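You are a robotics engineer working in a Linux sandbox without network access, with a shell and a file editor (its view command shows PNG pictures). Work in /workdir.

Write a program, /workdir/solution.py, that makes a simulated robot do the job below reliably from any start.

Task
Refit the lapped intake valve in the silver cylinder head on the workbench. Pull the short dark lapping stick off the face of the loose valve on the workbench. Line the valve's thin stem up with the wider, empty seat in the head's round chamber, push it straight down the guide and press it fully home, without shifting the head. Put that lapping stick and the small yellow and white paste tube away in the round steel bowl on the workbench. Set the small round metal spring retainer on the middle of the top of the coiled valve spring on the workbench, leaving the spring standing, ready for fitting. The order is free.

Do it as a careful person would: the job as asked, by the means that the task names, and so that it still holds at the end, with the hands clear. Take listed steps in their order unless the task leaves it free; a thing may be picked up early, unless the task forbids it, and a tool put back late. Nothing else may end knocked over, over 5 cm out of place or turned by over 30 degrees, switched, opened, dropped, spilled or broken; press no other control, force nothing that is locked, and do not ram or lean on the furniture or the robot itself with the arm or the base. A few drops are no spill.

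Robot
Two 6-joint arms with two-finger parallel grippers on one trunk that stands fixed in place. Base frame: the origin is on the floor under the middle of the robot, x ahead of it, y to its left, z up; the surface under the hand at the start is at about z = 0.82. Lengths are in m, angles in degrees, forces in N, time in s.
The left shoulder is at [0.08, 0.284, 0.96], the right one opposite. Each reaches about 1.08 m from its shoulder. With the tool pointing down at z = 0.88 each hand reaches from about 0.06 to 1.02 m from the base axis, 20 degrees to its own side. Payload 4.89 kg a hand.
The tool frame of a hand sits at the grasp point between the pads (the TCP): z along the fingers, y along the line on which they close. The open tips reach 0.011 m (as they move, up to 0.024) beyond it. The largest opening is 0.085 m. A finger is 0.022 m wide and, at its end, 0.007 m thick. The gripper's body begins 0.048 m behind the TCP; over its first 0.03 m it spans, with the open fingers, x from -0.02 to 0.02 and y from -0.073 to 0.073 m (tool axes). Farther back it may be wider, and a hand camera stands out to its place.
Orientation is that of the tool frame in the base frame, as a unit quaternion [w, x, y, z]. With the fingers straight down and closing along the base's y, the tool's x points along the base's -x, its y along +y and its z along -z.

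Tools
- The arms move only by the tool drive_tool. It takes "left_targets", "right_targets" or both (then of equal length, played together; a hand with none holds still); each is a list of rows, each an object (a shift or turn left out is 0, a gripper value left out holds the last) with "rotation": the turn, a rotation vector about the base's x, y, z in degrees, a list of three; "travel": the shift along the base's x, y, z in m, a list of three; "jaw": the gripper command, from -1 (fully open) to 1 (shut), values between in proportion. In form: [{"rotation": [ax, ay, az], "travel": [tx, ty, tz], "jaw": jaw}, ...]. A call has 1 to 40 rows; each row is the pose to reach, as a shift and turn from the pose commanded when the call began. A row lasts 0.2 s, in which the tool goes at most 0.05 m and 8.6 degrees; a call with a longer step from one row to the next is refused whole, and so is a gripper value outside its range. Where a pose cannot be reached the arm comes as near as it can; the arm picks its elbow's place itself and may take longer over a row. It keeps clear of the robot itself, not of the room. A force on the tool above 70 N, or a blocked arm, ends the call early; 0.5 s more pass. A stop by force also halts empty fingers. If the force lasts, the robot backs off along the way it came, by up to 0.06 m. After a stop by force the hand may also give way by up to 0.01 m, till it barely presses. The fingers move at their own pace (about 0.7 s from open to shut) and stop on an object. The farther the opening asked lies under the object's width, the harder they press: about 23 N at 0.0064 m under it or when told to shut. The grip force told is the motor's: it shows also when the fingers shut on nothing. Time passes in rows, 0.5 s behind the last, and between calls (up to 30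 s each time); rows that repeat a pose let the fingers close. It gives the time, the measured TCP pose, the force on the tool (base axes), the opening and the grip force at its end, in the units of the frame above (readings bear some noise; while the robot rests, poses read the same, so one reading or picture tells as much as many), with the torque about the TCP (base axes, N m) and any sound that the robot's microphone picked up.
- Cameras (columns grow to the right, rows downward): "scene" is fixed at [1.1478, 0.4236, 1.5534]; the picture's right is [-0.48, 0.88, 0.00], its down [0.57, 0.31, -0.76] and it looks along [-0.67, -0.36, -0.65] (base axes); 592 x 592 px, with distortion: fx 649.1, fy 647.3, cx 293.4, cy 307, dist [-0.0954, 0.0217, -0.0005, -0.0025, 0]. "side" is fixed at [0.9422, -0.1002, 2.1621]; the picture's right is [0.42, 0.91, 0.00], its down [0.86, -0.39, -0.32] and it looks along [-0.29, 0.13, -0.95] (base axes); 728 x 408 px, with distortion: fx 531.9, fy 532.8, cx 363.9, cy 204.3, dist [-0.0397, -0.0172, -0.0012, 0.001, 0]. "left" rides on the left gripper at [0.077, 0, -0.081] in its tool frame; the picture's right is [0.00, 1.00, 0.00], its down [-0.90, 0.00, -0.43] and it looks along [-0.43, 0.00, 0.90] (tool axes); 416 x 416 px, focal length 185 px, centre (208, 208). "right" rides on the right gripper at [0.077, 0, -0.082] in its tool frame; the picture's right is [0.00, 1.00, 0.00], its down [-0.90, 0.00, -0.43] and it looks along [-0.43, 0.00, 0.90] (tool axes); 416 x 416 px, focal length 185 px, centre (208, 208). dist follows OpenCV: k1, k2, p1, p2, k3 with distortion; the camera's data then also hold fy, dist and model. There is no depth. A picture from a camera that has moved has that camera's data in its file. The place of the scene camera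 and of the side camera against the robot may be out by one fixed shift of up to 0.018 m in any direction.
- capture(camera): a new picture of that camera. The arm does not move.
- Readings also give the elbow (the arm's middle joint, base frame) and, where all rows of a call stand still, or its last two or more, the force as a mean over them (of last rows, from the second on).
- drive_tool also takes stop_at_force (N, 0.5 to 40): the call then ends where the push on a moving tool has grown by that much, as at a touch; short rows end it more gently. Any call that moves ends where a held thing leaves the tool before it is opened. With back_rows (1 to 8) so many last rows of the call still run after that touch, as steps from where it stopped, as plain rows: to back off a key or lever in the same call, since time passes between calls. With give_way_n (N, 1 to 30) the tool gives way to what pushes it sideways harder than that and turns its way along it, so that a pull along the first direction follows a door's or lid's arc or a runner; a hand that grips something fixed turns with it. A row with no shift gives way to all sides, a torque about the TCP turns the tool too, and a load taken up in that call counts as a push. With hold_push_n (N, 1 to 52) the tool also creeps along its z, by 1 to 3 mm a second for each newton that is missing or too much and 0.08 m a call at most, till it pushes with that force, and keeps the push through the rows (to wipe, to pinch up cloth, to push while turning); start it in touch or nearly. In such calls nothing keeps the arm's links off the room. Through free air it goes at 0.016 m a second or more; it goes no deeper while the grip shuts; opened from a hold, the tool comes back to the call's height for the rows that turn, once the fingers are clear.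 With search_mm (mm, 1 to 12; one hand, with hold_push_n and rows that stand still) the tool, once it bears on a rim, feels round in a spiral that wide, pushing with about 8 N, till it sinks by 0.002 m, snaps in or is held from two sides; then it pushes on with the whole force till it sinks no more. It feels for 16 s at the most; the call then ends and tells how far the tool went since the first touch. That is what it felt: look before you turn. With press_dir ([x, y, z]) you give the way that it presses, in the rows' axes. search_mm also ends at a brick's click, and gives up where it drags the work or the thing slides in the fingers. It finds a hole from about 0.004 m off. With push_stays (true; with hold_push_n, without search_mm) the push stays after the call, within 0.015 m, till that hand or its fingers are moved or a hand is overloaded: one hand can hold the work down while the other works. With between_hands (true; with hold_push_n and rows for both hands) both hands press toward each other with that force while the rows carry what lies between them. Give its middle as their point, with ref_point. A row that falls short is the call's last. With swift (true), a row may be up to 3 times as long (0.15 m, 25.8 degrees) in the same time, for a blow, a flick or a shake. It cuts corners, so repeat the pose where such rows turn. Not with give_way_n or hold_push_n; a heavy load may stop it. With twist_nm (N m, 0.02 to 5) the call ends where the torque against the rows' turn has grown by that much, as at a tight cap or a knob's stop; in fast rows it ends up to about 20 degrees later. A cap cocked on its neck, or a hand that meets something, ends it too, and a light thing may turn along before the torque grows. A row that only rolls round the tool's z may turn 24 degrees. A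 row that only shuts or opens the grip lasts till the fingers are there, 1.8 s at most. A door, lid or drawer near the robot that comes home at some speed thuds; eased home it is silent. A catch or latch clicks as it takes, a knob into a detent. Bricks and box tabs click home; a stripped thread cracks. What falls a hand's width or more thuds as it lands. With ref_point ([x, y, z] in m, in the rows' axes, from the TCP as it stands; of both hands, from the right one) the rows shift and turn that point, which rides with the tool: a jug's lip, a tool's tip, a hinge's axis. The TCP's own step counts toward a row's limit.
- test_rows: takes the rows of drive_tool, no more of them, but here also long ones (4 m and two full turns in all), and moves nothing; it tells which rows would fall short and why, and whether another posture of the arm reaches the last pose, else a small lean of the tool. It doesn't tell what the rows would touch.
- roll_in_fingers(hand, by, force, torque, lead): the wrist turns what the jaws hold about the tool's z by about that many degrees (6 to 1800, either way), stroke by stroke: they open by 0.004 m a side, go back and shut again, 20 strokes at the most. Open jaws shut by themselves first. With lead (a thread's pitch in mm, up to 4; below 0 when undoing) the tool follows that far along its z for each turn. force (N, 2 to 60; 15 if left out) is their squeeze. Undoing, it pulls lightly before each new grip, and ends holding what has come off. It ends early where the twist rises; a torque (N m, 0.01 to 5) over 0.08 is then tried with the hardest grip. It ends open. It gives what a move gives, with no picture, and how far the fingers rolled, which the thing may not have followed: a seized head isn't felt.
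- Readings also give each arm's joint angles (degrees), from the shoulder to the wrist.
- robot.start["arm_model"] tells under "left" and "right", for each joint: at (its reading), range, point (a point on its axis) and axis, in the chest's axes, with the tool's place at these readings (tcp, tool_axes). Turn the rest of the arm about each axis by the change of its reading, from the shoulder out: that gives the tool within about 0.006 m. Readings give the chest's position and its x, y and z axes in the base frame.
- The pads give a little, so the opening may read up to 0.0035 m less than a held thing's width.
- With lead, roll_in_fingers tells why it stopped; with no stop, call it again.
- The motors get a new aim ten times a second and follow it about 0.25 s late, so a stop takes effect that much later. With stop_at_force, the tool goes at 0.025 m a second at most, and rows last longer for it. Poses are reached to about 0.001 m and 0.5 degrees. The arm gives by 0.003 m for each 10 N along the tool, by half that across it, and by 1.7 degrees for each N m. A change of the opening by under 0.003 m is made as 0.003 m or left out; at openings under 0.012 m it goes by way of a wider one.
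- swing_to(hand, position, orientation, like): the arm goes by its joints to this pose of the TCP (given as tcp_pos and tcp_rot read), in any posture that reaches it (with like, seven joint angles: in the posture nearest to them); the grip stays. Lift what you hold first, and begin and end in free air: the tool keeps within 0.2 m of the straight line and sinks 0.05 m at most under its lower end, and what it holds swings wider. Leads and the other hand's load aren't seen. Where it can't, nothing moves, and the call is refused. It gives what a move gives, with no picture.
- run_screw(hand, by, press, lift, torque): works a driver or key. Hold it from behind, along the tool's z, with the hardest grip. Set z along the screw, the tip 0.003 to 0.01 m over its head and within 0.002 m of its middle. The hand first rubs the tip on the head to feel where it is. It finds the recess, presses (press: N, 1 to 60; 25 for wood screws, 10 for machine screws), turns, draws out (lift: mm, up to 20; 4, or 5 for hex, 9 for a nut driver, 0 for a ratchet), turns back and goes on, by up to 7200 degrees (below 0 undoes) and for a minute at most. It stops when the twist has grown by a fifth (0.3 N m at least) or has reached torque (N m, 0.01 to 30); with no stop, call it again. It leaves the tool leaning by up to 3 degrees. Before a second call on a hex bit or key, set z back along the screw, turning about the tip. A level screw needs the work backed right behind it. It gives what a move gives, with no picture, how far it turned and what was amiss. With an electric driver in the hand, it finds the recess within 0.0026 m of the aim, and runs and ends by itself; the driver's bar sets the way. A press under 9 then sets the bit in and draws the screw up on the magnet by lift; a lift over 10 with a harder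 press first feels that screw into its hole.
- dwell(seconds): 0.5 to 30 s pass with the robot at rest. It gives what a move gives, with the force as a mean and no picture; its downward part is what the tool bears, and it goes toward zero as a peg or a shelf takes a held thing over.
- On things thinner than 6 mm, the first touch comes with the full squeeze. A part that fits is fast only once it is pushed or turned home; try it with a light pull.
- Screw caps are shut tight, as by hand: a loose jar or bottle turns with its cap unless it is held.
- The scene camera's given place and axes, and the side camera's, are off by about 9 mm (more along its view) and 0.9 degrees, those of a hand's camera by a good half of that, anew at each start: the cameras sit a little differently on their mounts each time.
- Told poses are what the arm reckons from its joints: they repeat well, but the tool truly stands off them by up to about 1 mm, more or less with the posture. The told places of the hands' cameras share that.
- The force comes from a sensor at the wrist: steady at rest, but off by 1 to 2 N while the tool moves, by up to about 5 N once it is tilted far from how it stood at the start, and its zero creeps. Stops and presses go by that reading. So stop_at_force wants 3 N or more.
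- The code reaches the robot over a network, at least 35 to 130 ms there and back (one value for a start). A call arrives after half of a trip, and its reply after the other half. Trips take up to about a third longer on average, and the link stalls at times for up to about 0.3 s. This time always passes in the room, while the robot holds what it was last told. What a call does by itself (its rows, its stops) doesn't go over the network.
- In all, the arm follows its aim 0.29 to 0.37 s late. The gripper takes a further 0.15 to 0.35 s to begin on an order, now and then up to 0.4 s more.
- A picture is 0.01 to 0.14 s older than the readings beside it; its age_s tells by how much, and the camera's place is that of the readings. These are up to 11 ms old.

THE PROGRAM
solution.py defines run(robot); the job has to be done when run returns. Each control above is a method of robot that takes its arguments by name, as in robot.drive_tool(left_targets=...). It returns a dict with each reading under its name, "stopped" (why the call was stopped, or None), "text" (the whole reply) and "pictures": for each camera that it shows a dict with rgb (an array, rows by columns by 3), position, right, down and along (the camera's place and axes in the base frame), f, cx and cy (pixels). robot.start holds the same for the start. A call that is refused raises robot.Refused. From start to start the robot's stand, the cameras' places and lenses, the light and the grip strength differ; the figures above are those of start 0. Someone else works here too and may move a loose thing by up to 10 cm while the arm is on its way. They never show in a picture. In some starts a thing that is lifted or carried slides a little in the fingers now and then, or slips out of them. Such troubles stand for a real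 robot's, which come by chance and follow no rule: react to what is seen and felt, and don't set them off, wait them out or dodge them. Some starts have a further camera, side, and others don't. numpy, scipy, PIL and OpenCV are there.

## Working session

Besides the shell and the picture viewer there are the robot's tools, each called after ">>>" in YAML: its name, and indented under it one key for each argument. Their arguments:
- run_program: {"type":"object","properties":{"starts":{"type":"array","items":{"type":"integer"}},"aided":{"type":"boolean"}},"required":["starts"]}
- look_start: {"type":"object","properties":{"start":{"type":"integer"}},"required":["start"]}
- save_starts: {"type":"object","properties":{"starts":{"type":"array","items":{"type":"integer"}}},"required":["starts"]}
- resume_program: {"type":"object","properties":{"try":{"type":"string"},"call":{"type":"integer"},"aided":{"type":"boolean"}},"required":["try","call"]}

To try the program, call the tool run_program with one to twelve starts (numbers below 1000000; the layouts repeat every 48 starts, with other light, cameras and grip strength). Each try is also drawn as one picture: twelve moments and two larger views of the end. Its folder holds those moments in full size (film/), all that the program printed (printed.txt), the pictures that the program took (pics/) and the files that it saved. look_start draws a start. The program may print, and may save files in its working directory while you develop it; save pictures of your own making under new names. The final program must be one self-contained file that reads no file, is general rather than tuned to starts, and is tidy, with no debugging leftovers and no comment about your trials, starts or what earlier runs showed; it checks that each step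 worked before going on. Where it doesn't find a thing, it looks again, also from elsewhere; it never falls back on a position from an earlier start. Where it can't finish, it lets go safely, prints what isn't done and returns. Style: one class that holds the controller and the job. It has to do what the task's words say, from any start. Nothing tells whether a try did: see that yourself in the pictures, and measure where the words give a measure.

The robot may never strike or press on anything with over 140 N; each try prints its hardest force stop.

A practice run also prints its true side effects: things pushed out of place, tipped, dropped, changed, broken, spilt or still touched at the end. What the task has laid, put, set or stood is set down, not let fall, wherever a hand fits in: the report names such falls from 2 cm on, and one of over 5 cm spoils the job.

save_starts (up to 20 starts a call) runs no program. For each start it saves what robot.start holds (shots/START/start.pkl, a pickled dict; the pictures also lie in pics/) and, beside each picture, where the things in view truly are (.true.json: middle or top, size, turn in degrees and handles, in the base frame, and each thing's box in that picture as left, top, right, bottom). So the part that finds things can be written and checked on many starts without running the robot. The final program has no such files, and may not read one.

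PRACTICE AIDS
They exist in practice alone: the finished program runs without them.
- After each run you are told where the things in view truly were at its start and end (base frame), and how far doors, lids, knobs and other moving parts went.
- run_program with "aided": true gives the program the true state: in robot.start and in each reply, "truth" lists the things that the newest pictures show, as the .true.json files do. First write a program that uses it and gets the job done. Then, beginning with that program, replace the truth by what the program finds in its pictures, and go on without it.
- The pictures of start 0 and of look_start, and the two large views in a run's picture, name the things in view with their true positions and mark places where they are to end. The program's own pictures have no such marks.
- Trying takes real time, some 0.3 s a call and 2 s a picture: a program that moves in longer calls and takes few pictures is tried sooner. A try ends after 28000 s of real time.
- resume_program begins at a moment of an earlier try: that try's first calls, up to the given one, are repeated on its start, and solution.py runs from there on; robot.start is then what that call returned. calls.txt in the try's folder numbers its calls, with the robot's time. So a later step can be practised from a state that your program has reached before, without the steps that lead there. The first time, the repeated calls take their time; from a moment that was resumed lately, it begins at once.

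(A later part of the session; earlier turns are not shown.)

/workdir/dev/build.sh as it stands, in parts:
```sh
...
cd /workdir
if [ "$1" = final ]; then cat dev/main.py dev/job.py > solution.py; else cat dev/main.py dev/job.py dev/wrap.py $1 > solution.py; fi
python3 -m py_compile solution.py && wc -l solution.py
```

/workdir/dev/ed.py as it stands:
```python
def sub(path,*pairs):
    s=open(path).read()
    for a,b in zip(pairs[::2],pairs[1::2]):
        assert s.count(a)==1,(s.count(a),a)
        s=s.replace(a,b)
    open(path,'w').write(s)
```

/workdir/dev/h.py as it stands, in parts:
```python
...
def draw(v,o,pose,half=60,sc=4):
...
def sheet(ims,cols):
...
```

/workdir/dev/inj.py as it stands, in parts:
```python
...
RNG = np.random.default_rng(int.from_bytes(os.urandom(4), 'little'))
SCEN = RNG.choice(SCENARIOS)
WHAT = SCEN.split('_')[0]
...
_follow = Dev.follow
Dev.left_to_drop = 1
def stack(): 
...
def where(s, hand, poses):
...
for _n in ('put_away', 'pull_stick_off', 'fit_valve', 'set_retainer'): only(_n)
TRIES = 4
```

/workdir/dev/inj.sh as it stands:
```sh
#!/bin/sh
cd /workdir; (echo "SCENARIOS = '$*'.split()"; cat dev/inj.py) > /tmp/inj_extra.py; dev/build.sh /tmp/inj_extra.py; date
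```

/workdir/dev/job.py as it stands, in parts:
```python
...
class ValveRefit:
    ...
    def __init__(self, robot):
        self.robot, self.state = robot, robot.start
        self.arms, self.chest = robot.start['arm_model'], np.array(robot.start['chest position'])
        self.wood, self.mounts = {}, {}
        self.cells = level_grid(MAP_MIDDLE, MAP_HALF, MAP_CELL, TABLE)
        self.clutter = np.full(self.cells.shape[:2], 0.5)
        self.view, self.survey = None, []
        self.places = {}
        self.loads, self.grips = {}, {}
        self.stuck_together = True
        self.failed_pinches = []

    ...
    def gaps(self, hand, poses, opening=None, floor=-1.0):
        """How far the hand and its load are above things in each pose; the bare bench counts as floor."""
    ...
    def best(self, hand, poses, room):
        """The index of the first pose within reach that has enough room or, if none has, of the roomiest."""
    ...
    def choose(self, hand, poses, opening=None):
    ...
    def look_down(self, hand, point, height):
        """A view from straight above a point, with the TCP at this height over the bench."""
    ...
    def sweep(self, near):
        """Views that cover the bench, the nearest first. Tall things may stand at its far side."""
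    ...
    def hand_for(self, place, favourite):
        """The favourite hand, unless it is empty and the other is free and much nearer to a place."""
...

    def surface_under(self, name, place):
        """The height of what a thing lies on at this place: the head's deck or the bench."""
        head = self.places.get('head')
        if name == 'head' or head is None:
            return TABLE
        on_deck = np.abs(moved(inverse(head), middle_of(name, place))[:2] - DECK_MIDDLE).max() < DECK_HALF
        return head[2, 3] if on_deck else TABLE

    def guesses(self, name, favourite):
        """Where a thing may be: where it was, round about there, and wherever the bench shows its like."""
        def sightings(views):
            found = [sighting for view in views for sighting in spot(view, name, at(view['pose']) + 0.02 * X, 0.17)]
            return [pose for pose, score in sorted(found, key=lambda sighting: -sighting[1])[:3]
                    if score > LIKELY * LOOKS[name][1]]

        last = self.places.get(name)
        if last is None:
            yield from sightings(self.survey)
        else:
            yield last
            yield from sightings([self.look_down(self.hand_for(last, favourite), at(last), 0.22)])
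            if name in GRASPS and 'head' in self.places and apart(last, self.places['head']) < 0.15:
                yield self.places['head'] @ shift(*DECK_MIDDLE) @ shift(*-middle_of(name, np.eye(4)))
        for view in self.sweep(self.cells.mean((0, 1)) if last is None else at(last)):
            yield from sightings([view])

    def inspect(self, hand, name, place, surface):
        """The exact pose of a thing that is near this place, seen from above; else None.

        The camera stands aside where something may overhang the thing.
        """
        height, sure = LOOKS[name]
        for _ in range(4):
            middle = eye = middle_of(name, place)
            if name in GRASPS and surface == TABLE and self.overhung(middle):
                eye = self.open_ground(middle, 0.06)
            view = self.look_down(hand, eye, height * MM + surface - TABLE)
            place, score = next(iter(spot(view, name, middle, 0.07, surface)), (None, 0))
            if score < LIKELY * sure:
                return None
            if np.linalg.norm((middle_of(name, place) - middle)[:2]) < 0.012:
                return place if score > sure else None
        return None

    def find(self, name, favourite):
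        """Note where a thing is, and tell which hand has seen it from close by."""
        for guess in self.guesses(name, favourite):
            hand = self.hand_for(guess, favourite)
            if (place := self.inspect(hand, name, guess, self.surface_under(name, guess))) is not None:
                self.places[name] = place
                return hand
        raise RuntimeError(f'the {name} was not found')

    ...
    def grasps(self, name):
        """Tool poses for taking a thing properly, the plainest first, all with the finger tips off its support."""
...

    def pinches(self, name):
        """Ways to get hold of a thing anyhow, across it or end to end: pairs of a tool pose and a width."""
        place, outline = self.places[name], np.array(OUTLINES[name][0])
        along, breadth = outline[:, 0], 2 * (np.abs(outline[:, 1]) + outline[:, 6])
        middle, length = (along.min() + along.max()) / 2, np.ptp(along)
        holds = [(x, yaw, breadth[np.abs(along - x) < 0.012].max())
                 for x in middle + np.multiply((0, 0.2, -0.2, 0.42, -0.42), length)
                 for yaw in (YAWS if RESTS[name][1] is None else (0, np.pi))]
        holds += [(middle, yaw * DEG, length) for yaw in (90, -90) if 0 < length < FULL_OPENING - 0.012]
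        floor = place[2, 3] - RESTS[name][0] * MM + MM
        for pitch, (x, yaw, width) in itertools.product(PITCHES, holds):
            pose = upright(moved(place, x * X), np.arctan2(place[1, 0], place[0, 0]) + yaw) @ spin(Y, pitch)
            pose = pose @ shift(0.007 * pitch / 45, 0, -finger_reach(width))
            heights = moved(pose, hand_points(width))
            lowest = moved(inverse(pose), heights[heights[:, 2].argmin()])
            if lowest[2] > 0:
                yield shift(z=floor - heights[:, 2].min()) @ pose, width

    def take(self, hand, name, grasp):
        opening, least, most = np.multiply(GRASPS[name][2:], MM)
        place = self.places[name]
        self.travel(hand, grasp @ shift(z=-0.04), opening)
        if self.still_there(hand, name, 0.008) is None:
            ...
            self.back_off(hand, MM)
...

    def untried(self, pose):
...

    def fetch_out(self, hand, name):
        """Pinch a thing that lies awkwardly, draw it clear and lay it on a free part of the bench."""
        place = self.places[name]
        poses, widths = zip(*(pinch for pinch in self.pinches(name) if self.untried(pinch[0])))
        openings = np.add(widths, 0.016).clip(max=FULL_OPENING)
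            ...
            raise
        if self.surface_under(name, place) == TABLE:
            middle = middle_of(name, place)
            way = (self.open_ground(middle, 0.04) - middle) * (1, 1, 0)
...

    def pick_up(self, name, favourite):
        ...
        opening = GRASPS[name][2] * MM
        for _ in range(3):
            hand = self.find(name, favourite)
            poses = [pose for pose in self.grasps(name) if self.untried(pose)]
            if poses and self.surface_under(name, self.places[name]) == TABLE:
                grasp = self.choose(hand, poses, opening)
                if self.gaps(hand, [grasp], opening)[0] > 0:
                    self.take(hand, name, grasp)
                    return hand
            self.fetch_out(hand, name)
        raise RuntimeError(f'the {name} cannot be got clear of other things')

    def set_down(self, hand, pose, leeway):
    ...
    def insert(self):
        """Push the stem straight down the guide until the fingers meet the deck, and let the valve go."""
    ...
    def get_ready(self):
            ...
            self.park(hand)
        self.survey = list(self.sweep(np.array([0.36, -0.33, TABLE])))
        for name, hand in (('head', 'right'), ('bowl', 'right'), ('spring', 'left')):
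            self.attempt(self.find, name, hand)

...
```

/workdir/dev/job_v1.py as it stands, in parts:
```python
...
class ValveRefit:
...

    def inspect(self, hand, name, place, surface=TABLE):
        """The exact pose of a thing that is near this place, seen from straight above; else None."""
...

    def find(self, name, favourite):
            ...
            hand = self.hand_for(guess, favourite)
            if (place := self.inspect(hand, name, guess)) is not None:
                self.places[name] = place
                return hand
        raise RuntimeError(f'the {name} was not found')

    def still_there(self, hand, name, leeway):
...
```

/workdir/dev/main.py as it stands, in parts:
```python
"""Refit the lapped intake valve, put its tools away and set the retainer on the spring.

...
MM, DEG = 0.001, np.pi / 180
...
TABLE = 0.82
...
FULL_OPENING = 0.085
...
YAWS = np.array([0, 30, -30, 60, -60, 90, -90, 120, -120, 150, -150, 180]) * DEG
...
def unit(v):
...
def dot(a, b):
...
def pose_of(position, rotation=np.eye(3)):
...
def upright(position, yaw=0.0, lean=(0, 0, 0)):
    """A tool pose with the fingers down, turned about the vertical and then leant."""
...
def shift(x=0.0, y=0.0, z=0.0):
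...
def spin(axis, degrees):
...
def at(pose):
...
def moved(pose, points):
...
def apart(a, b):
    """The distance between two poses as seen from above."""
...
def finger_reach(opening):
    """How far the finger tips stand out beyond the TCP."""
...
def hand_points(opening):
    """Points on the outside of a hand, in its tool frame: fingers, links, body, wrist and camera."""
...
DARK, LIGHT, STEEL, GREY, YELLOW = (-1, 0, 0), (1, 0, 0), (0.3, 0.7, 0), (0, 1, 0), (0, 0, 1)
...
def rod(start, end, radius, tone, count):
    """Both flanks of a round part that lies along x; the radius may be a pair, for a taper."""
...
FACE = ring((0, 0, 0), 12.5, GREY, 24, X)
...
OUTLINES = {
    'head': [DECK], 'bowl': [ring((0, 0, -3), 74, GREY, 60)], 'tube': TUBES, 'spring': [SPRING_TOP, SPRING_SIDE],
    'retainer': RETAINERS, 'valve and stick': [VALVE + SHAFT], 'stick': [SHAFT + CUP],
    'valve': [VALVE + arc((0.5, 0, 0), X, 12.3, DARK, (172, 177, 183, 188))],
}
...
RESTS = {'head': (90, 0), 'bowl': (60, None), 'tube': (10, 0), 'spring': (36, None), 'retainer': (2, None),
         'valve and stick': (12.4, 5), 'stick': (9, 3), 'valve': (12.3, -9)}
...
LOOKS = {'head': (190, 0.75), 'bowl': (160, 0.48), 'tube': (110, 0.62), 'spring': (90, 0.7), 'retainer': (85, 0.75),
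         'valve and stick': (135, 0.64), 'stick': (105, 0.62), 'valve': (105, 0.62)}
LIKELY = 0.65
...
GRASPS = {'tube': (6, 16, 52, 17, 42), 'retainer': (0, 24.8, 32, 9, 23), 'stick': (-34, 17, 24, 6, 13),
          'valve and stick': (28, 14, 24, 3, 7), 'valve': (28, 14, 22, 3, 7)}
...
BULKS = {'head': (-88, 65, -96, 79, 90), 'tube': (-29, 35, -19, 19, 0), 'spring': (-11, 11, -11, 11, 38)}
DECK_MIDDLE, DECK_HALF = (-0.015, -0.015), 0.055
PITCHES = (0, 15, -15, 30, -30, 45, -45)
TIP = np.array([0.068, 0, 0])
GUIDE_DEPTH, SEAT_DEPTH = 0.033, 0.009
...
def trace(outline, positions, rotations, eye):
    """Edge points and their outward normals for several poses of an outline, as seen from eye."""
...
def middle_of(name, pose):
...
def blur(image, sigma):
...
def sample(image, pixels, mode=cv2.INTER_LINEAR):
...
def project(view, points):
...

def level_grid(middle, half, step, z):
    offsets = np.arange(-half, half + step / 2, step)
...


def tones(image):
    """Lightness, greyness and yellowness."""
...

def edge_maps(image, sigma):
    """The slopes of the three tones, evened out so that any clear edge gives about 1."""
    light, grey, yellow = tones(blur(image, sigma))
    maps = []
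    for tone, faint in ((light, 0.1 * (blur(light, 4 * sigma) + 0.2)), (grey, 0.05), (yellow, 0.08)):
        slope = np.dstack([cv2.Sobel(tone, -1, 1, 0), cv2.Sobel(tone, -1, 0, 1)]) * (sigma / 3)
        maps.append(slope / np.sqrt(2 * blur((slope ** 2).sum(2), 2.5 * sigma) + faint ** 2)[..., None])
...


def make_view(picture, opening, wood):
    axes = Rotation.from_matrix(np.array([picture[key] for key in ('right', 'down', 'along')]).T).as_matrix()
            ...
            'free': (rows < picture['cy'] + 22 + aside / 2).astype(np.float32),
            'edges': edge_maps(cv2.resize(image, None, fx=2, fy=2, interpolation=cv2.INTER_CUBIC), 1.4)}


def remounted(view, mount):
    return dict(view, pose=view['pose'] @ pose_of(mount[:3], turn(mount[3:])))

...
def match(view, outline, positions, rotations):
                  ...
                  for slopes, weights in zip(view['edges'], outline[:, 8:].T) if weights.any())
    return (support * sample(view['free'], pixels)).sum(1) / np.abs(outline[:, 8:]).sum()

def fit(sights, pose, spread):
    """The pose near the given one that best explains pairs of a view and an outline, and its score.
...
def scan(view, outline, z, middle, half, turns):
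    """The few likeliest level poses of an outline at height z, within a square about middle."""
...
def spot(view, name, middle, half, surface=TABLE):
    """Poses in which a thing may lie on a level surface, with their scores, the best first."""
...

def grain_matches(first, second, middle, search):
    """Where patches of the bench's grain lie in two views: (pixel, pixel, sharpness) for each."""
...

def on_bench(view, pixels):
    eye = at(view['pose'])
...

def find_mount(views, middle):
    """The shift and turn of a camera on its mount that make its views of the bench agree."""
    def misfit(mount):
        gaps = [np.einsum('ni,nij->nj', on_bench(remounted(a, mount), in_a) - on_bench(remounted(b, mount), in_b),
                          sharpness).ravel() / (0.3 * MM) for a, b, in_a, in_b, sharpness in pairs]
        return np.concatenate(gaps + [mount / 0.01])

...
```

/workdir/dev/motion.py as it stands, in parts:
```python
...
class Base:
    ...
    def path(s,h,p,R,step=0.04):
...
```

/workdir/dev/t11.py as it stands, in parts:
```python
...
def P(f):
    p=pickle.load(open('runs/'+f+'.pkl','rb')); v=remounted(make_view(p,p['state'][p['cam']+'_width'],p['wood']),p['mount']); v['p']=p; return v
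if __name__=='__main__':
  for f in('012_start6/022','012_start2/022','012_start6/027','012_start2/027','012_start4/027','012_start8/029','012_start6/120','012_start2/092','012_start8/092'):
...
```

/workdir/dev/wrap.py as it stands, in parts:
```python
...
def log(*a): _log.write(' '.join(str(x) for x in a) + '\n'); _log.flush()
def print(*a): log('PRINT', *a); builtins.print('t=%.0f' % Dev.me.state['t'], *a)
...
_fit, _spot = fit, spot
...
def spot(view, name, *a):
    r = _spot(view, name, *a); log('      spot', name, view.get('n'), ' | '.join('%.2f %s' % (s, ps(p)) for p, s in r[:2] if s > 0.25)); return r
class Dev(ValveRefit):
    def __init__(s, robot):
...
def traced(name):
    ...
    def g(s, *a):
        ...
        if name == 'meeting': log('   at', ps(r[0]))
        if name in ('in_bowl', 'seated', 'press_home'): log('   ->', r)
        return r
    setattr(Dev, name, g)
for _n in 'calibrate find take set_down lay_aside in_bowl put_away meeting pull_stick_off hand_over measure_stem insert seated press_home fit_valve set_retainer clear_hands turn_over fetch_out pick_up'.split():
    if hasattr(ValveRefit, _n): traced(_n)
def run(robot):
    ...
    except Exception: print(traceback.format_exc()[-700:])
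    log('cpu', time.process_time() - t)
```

View /workdir/pics/a.png

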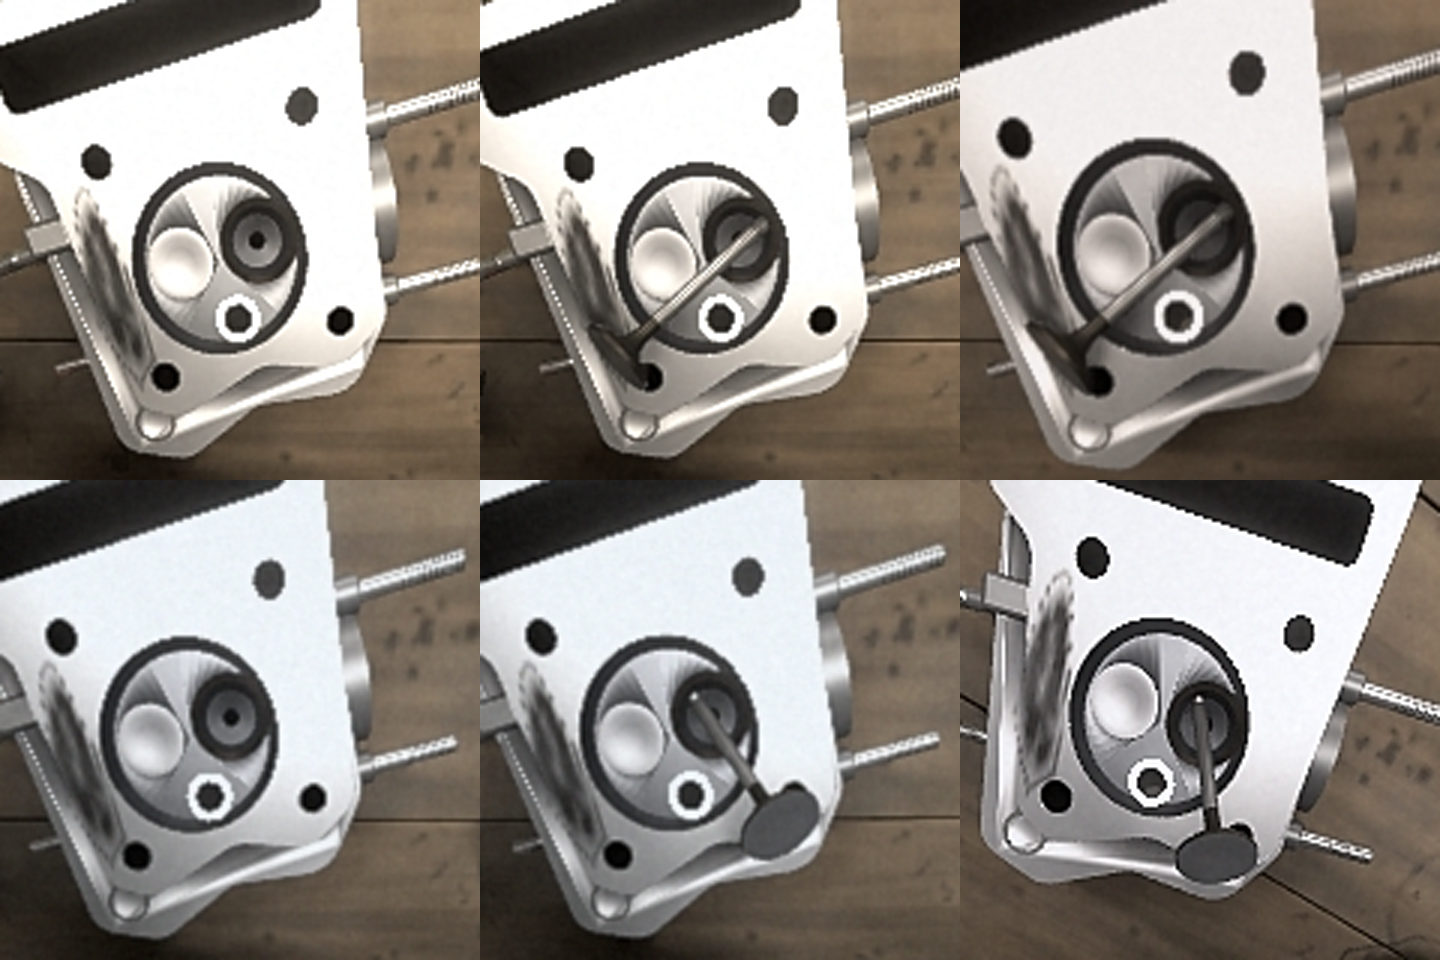

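```bash
cd /workdir && python3 - <<'E'
import sys; sys.path.insert(0,'dev')
from ed import sub
M='dev/main.py'
s=open(M).read()
def between(a,b):
    i=s.index(a); j=s.index(b,i); return s[i:j]
sub(M,
"DECK_MIDDLE, DECK_HALF = (-0.015, -0.015), 0.055\n","",
"""    light, grey, yellow = tones(blur(image, sigma))
""","""    light, grey, yellow = tones(blur(image, sigma))
""",
"""            'edges': edge_maps(cv2.resize(image, None, fx=2, fy=2, interpolation=cv2.INTER_CUBIC), 1.4)}
""","""            'edges': fine_edges(image)}


def changes(view, earlier, z):
    \"\"\"A view that is light wherever it differs from an earlier one of the level z.\"\"\"
    pixels = np.indices(view['free'].shape).T
    image, before = blur(view['image'], 0.7), blur(sample(earlier['image'], project(earlier, on_level(view, pixels, z))), 0.7)
    kernel = cv2.getStructuringElement(cv2.MORPH_CROSS, (3, 3))
    excess = np.maximum(image - cv2.dilate(before, kernel), cv2.erode(before, kernel) - image) / (image + before + 0.4)
    image = np.dstack(3 * [(8 * excess.max(2) - 0.2).clip(0, 1)])
    return dict(view, image=image, edges=fine_edges(image))
""",
"def make_view(","""def fine_edges(image):
    return edge_maps(cv2.resize(image, None, fx=2, fy=2, interpolation=cv2.INTER_CUBIC), 1.4)


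def make_view(""",
between("def on_bench(","def find_mount"),"",
"def level_grid(",'''def on_level(view, pixels, z=TABLE):
    eye = at(view['pose'])
    rays = np.insert((pixels - view['centre']) / view['f'], 2, 1, -1) @ view['pose'][:3, :3].T
    return eye + rays * (z - eye[2]) / rays[..., 2:]


def level_grid(''',
between("        gaps = [np.einsum","        return np.concatenate(gaps"),
"""        gaps = [(on_level(remounted(a, mount), in_a) - on_level(remounted(b, mount), in_b))[:, None, :2] @ sharpness
                for a, b, in_a, in_b, sharpness in pairs]
""",
"np.concatenate(gaps + [mount / 0.01])","np.r_[np.concatenate(gaps).ravel() / (0.3 * MM), mount / 0.01]",
"def grain_matches(",'''def spot_on_head(view, name, head):
    """The likeliest pose and its score for a thing that lies on the head or leans out of its port.

    The view is one of changes, in which the whole thing is light.
    """
    outline = np.array(rod(12, 65, 2.3, LIGHT, 12) + FACE if name == 'valve' else OUTLINES[name][0])
    outline[:, 8:], found = LIGHT, []
    for dip in (5, 25, 45, 65):
        tilt, tilted = spin(Y, dip), outline.copy()
        tilted[:, :3], tilted[:, 3:6] = moved(tilt, outline[:, :3]), moved(tilt, outline[:, 3:6])
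        height = max(RESTS[name][0] * MM, -moved(tilt, TIP)[2] - GUIDE_DEPTH)
        for pose in scan(view, tilted, head[2, 3] + height, at(head), 0.07, 72)[:2]:
            pose, _ = fit([(view, outline)], pose @ tilt, (2, 2, 0, 0, 5, 3))
            found.append(fit([(view, outline)], pose, (1, 1, 0, 0, 2, 1)))
    return max(found, key=lambda sighting: sighting[1], default=(None, 0))


def grain_matches(''')
E
cat > /tmp/t.py <<'E'
exec(open('dev/t11.py').read().split("if __name__")[0])
ims=[]
for f,r in (('014_start29/036','014_start29/021'),('014_start30/036','014_start30/021'),('014_start31/035','014_start31/021')):
    v,e=P(f),P(r); head=v['p']['places']['head']
    c=changes(v,e,head[2,3]); 
    for n in ('valve','stick','tube'):
        p,s=spot_on_head(c,n,head); print(f,n,'%.2f'%s,at(p)*1e3,'mid',moved(p,[.034,0,0])*1e3,'dip %.0f'%(np.arcsin(-p[2,0])/DEG),v['p']['truth']['intake valve']['centre'],90-v['p']['truth']['intake valve']['tilt'])
        if n=='valve':
            c['p']=dict(rgb=(c['image']*255).astype(np.uint8)); o=np.array(rod(12,65,2.3,LIGHT,12)+FACE); o[:,8:]=LIGHT; ims.append(draw(c,o,p,70,3))
sheet(ims,3)
E
python3 /tmp/t.py
```

```text
014_start29/036 valve 0.53 [ 655.6 -137.9  941.4] mid [ 645.3 -127.   910.9] dip 64 [0.637, -0.124, 0.907] 26
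014_start29/036 stick 0.61 [ 649.7 -138.2  943.4] mid [ 655.5 -144.6  910.5] dip 75 [0.637, -0.124, 0.907] 26
014_start29/036 tube 0.38 [578.  -69.5 926.1] mid [600.2 -64.9 900.8] dip 48 [0.637, -0.124, 0.907] 26
014_start30/036 valve 0.60 [ 649.2 -139.6  938.9] mid [ 638.7 -148.1  907.7] dip 67 [0.635, -0.151, 0.905] 49
014_start30/036 stick 0.43 [ 660.1 -133.8  919. ] mid [ 687.  -113.4  914.5] dip 8 [0.635, -0.151, 0.905] 49
014_start30/036 tube 0.32 [ 689.4 -139.1  936.7] mid [ 683.6 -136.3  903.3] dip 79 [0.635, -0.151, 0.905] 49
014_start31/035 valve 0.61 [681.8 -99.3 922.4] mid [686.2 -67.7 910.6] dip 20 [0.546, 0.013, 0.828] 9
014_start31/035 stick 0.53 [563.3 -71.3 918.9] mid [ 554.7 -104.2  917. ] dip 3 [0.546, 0.013, 0.828] 9
014_start31/035 tube 0.42 [671.9 -70.4 919.9] mid [682.4 -99.5 905.8] dip 25 [0.546, 0.013, 0.828] 9
```

View /workdir/pics/a.png

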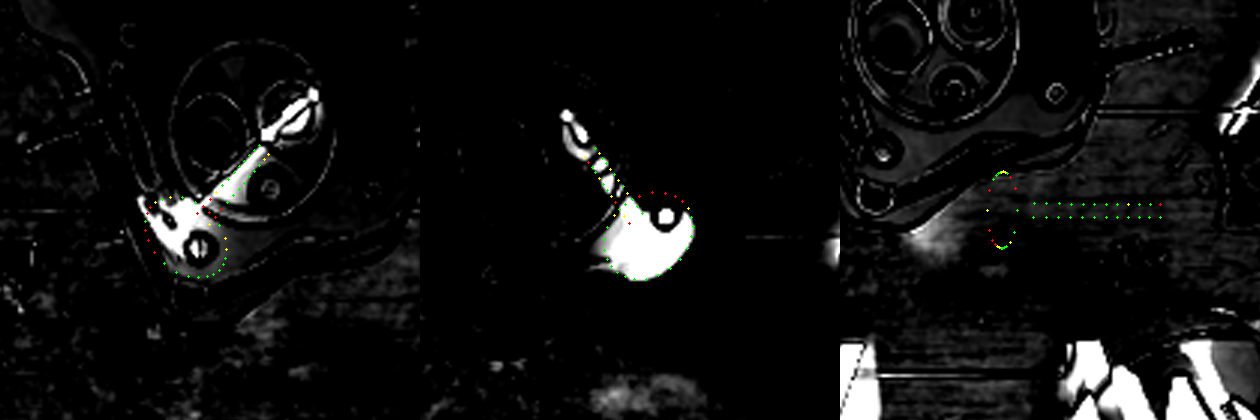

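```bash
cd /workdir && cat > /tmp/t.py <<'E'
exec(open('dev/t11.py').read().split("if __name__")[0])
def slopes(image):
    light=np.log(blur(cv2.resize(image.mean(2),None,fx=2,fy=2,interpolation=cv2.INTER_CUBIC),1.2).clip(0)+0.15)
    return np.dstack([cv2.Sobel(light,-1,1,0),cv2.Sobel(light,-1,0,1)])
def changes(view,earlier,z):
    pixels=np.indices(view['free'].shape).T
    back=project(earlier,on_level(view,pixels,z))
    before=sample(earlier['image'],back,cv2.INTER_CUBIC)
    now,old=slopes(view['image']),slopes(before)
    size=np.linalg.norm(now-old,axis=2); 
    slack=0.15+0.35*cv2.dilate(np.linalg.norm(old,axis=2),np.ones((3,3)))
    keep=((size-slack)/0.4).clip(0,1)
    return dict(view,edges=[unit(now-old).astype(np.float32)*keep[...,None].astype(np.float32)],free=view['free']*sample(earlier['free'],back))
def match(view, outline, positions, rotations):
    points, normals = trace(outline, positions, rotations, at(view['pose']))
    pixels = project(view, points)
    inward = unit(pixels - project(view, points + normals * 1e-4))
    support = dot(sample(view['edges'][0], 2 * pixels + 0.5), inward)[..., 0]**2
    return (support * sample(view['free'], pixels)).mean(1)
O=np.array(rod(12,65,2.3,LIGHT,12)+FACE)
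def search(view,head):
    grid=level_grid(at(head),0.06,0.003,0).reshape(-1,3); found=[]
    for dip in (9,25,40,55,70):
        h=max(0.0123,0.068*np.sin(dip*DEG)-GUIDE_DEPTH); best=[]
        for yaw in range(0,360,10):
            R=(spin(Z,yaw)@spin(Y,dip))[:3,:3]; pos=grid+Z*(head[2,3]+h)
            if dip>9: pos=pos[np.linalg.norm((pos+R@TIP-at(head))[:,:2],axis=1)<0.02]
            if len(pos)==0: continue
            s=match(view,O,pos,np.tile(R,(len(pos),1,1))); best.append((s.max(),pose_of(pos[s.argmax()],R)))
        for s,p in sorted(best,key=lambda b:-b[0])[:2]:
            found.append(fit([(view,O)],p,(2,2,2,0,4,3)))
    return sorted(found,key=lambda f:-f[1])
ims=[]
for f,r in (('014_start29/036','014_start29/021'),('014_start30/036','014_start30/021'),('014_start31/035','014_start31/021')):
    v,e=P(f),P(r); head=v['p']['places']['head']
    c=changes(v,e,head[2,3]); t=time.time(); F=search(c,head); print(time.time()-t,v['p']['truth']['intake valve']['centre'],90-v['p']['truth']['intake valve']['tilt'])
    for p,s in F[:4]: print('  %.2f'%s,at(p)*1e3,'mid',moved(p,[.034,0,0])*1e3,'dip %.0f'%(np.arcsin(-p[2,0])/DEG))
    m=cv2.resize(np.linalg.norm(c['edges'][0],axis=2),None,fx=.5,fy=.5,interpolation=cv2.INTER_AREA)
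    c['p']=dict(rgb=np.dstack(3*[(m*200).astype(np.uint8)])); ims.append(draw(c,O,F[0][0],55,4))
sheet(ims,3)
E
python3 /tmp/t.py
```

```text
2.775796890258789 [0.637, -0.124, 0.907] 26
  0.67 [ 655.9 -145.4  923.8] mid [ 636.7 -122.   908.5] dip 27
  0.67 [ 656.  -145.5  923.4] mid [ 636.7 -122.   908.2] dip 27
  0.65 [ 656.6 -146.3  920.7] mid [ 639.8 -125.2  899.9] dip 38
  0.58 [ 656.3 -146.2  920.9] mid [ 633.6 -120.9  919.7] dip 2
2.844543933868408 [0.635, -0.151, 0.905] 49
  0.73 [ 653.9 -137.3  923.8] mid [ 637.8 -148.9  896.2] dip 54
  0.73 [ 654.  -137.3  923.7] mid [ 637.8 -148.9  896.1] dip 54
  0.72 [ 653.2 -137.4  928.6] mid [ 637.4 -149.1  900.9] dip 55
  0.71 [ 652.  -138.2  932.7] mid [ 633.9 -151.2  907. ] dip 49
2.5113580226898193 [0.546, 0.013, 0.828] 9
  0.43 [565.1 -66.8 923.4] mid [569.3 -34.5 913.6] dip 17
  0.42 [563.5 -69.9 919.3] mid [569.8 -36.7 915.9] dip 6
  0.18 [584.8 -94.  920.5] mid [613.  -92.  901.8] dip 34
  0.17 [567.9 -84.3 919.8] mid [594.7 -95.  901.9] dip 32
```

View /workdir/pics/a.png

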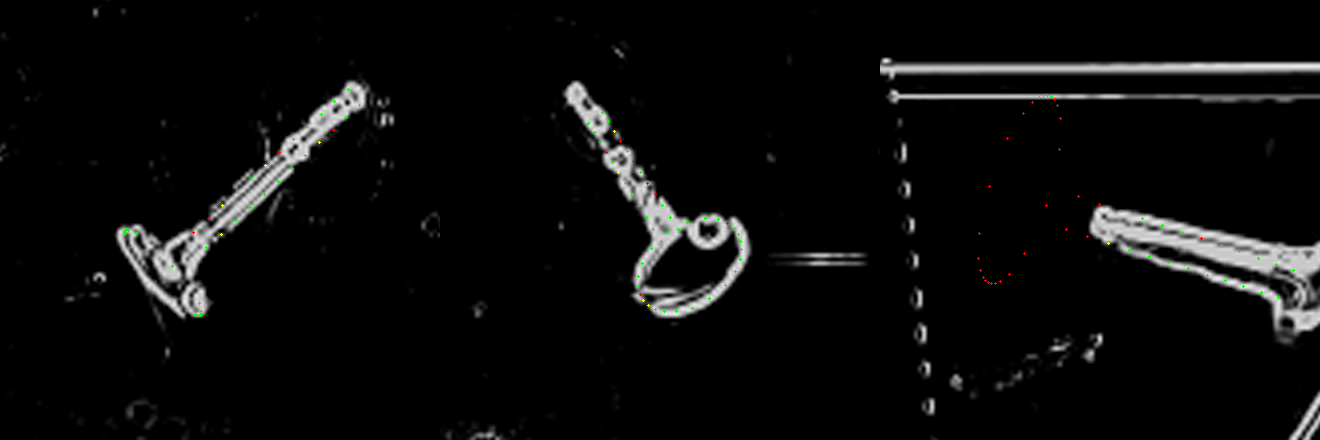

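```bash
cd /workdir && python3 - <<'E'
import sys; sys.path.insert(0,'dev')
from ed import sub
M='dev/main.py'
s=open(M).read()
def between(a,b):
    i=s.index(a); j=s.index(b,i); return s[i:j]
sub(M,
between("def fine_edges(","def make_view("),'''def doubled(image):
    return cv2.resize(image, None, fx=2, fy=2, interpolation=cv2.INTER_CUBIC)


''',
"'edges': fine_edges(image)}","'edges': edge_maps(doubled(image), 1.4), 'signed': True}",
between("def changes(","def remounted("),'''def changes(view, earlier, z):
    """A view with only those edges, of either sign, that an earlier view of the level z does not have."""
    back = project(earlier, on_level(view, np.indices(view['free'].shape).T, z))
    now, before = (slopes_of(np.log(blur(doubled(image.mean(2)), 1.2).clip(0) + 0.15))
                   for image in (view['image'], sample(earlier['image'], back, cv2.INTER_CUBIC)))
    slack = 0.15 + 0.35 * cv2.dilate(np.linalg.norm(before, axis=2), np.ones((3, 3)))
    strength = (2.5 * (np.linalg.norm(now - before, axis=2) - slack)).clip(0, 1)
    return dict(view, edges=[unit(now - before) * strength[..., None]], signed=False,
                free=view['free'] * sample(earlier['free'], back))


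''',
"def edge_maps(","""def slopes_of(plane):
    return np.dstack([cv2.Sobel(plane, -1, 1, 0), cv2.Sobel(plane, -1, 0, 1)])


def edge_maps(""",
"slope = np.dstack([cv2.Sobel(tone, -1, 1, 0), cv2.Sobel(tone, -1, 0, 1)]) * (sigma / 3)","slope = slopes_of(tone) * (sigma / 3)",
"""    return (support * sample(view['free'], pixels)).sum(1)""","""    support = support if view['signed'] else support ** 2
    return (support * sample(view['free'], pixels)).sum(1)""",
between("def spot_on_head(","def grain_matches("),'''def spot_on_head(view, name, head):
    """The likeliest pose and its score, in a view of changes, for a thing on the deck or leaning out of the port."""
    outline = np.array(rod(12, 65, 2.3, LIGHT, 12) + FACE if name == 'valve' else OUTLINES[name][0])
    outline[:, 8:] = LIGHT
    height, slope = RESTS[name]
    deck = moved(head, level_grid(DECK_MIDDLE, DECK_HALF, 3 * MM, 0).reshape(-1, 3))
    port = moved(head, level_grid((0, 0), 0.015, 3 * MM, 0).reshape(-1, 3))
    found = []
    for dip in (-(slope or 0), 25, 40, 55, 70) if name == 'valve' else (-(slope or 0),):
        poses = []
        for yaw in range(0, 360, 10):
            tilt = spin(Z, yaw) @ spin(Y, dip)
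            positions = port - moved(tilt, TIP) if dip > 20 else deck - middle_of(name, tilt)
            positions[:, 2] = head[2, 3] + max(height * MM, -moved(tilt, TIP)[2] - GUIDE_DEPTH)
            scores = match(view, outline, positions, tilt[None, :3, :3])
            poses.append((scores.max(), shift(*positions[scores.argmax()]) @ tilt))
        found.append(fit([(view, outline)], max(poses, key=lambda pose: pose[0])[1], (2, 2, 1, 0, 4, 3)))
    return max(found, key=lambda sighting: sighting[1])


''',
"PITCHES = (","DECK_MIDDLE, DECK_HALF = (-0.015, -0.015), 0.054\nPITCHES = (",
)
J='dev/job.py'
s=open(J).read()
sub(J,
"        self.view, self.survey = None, []\n        self.places = {}\n","        self.view, self.bare_head = None, None\n        self.places, self.sightings = {}, {name: [] for name in OUTLINES}\n",
between("    def surface_under(","    def inspect("),
'''    def guesses(self, name, favourite):
        """Where a thing may be: where it was, round about there, and wherever the bench shows its like."""
        def likely(sightings):
            return [pose for pose, score in sorted(sightings, key=lambda sighting: -sighting[1])[:3]
                    if score > LIKELY * LOOKS[name][1]]

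        last = self.places.get(name)
        if last is None:
            yield from likely(self.sightings[name])
        else:
            yield last
            yield from likely(spot_all(self.look_down(self.hand_for(last, favourite), at(last), 0.22), name))
        for view in self.sweep(self.cells.mean((0, 1)) if last is None else at(last)):
            yield from likely(spot_all(view, name))

    def fallen_on_head(self, name):
        """Tell whether a thing that was lost over the head lies on it, and if so note where."""
        head, last = self.places.get('head'), self.places.get(name)
        if name not in GRASPS or last is None or head is None or last[2, 3] < head[2, 3] or apart(last, head) > 0.15:
            return False
        view = changes(self.look_down('right', at(head), LOOKS['head'][0] * MM), self.bare_head, head[2, 3])
        place, score = spot_on_head(view, name, head)
        if score > 0.5:
            self.places[name] = place
        return score > 0.5

''',
"def inspect(self, hand, name, place, surface):","def inspect(self, hand, name, place, surface=TABLE):",
"""self.inspect(hand, name, guess, self.surface_under(name, guess))) is not None:
                self.places[name] = place
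""","""self.inspect(hand, name, guess)) is not None:
                if name == 'head' and (name not in self.places or apart(place, self.places[name]) > 0.003):
                    self.bare_head = self.view
                self.places[name] = place
""",
between("    def pinches(","    def take("),
'''    def pinches(self, name, surface):
        """Ways to get hold of a thing anyhow, across it or end to end: pairs of a tool pose and a width."""
        place, outline = self.places[name], np.array(OUTLINES[name][0])
        along, breadth = outline[:, 0], 2 * (np.abs(outline[:, 1]) + outline[:, 6])
        middle, length = (along.min() + along.max()) / 2, np.ptp(along)
        holds = [(x, yaw, breadth[np.abs(along - x) < 0.012].max())
                 for x in middle + np.multiply((0, 0.2, -0.2, 0.45, -0.45), length)
                 for yaw in (YAWS if RESTS[name][1] is None else (np.pi, 0))]
        if surface == TABLE and 0 < length < FULL_OPENING - 0.012:
            holds += [(middle, yaw * DEG, length) for yaw in (90, -90)]
        for pitch, (x, yaw, width) in itertools.product(PITCHES, holds):
            point = moved(place, x * X)
            pose = (upright(point, np.arctan2(place[1, 0], place[0, 0]) + yaw) @ spin(Y, pitch)
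                    @ shift(0.007 * pitch / 45, 0, -finger_reach(width)))
            lowest = min(hand_points(width), key=lambda corner: moved(pose, corner)[2])
            if lowest[2] > 0 and point[2] > surface + RESTS[name][0] * MM / 2:
                yield shift(z=max(surface + MM, point[2] - 0.012) - moved(pose, lowest)[2]) @ pose, width

''',
"    def fetch_out(self, hand, name):","    def fetch_out(self, hand, name, surface=TABLE):",
"self.pinches(name) if","self.pinches(name, surface) if",
"        if self.surface_under(name, place) == TABLE:\n","        if surface == TABLE:\n",
between("        for _ in range(3):\n            hand = self.find(name, favourite)","        raise RuntimeError(f'the {name} cannot be got clear"),
'''        for _ in range(3):
            if self.fallen_on_head(name):
                self.fetch_out('right', name, self.places['head'][2, 3])
            hand = self.find(name, favourite)
            if poses := [pose for pose in self.grasps(name) if self.untried(pose)]:
                grasp = self.choose(hand, poses, opening)
                if self.gaps(hand, [grasp], opening)[0] > 0:
                    self.take(hand, name, grasp)
                    return hand
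            self.fetch_out(hand, name)
''',
"""        self.survey = list(self.sweep(np.array([0.36, -0.33, TABLE])))
""","""        for view in self.sweep(np.array([0.36, -0.33, TABLE])):
            for name in OUTLINES.keys() - {'valve', 'stick'}:
                self.sightings[name] += spot_all(view, name)
""",
)
sub(M,"def spot_on_head(","""def spot_all(view, name):
    return spot(view, name, at(view['pose']) + 0.02 * X, 0.17)


def spot_on_head(""")
sub('dev/wrap.py',"r = _spot(view, name, *a); log(","r = _spot(view, name, *a)\n    if r and r[0][1] > 0.5 or a[1] < 0.1: log(",
"for p, s in r[:2] if s > 0.25)); return r","for p, s in r[:2] if s > 0.25))\n    return r",
"if name in ('in_bowl',","if name in ('fallen_on_head', 'in_bowl',","fetch_out pick_up","fetch_out pick_up fallen_on_head",
"    log('cpu', time.process_time() - t)","    import resource; log('cpu', time.process_time() - t, 'MB', resource.getrusage(0).ru_maxrss / 1e3)")
sub('dev/inj.py',"Dev.left_to_drop = 1","Dev.left_to_drop = 3","TRIES = 4","TRIES = 6\n_sweep = Dev.sweep\nDev.sweep = lambda s, near: itertools.islice(_sweep(s, near), 4 if s.places else None)")
E
cat > /tmp/t.py <<'E'
exec(open('dev/t11.py').read().split("if __name__")[0])
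for f,r in (('014_start29/036','014_start29/021'),('014_start30/036','014_start30/021'),('014_start31/035','014_start31/021')):
    v,e=P(f),P(r); head=v['p']['places']['head']
    c=changes(v,e,head[2,3]); 
    for n in ('valve','stick','tube'):
        t=time.time();p,s=spot_on_head(c,n,head); print(f,n,'%.2f'%s,at(p)*1e3,'mid',moved(p,[.034,0,0])*1e3,'dip %.0f'%(np.arcsin(-p[2,0])/DEG),'%.1f'%(time.time()-t))
E
python3 /tmp/t.py; sed -i 's/SCEN = RNG.choice(SCENARIOS)/SCEN = RNG.choice(SCENARIOS)/' dev/inj.py; dev/inj.sh tube_bowl stick_bowl stick_bowl valve_way valve_port retainer_way
```

```text
014_start29/036 valve 0.67 [ 656.1 -145.6  922.8] mid [ 636.7 -122.1  907.8] dip 26 1.7
014_start29/036 stick 0.39 [ 659.  -140.   918.2] mid [ 681.7 -165.2  917.6] dip 1 1.0
014_start29/036 tube 0.27 [ 619.8 -123.   919.6] mid [602.8 -93.7 923. ] dip -6 1.5
014_start30/036 valve 0.73 [ 654.1 -137.3  922.8] mid [ 637.9 -148.9  895.3] dip 54 1.8
014_start30/036 stick 0.34 [ 660.2 -133.2  920. ] mid [ 689.5 -116.   920.8] dip -1 0.9
014_start30/036 tube 0.20 [ 647.5 -126.5  920.4] mid [646.3 -92.5 918.7] dip 3 1.6
014_start31/035 valve 0.22 [645.3 -28.5 922.2] mid [645.6 -62.4 919.6] dip 4 1.8
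014_start31/035 stick 0.15 [542.5 -62.5 919. ] mid [536.1 -29.2 921.1] dip -4 0.9
014_start31/035 tube 0.15 [ 562.1 -123.9  919.9] mid [556.2 -90.4 919.2] dip 1 1.3
1326 solution.py
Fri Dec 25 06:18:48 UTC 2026
```

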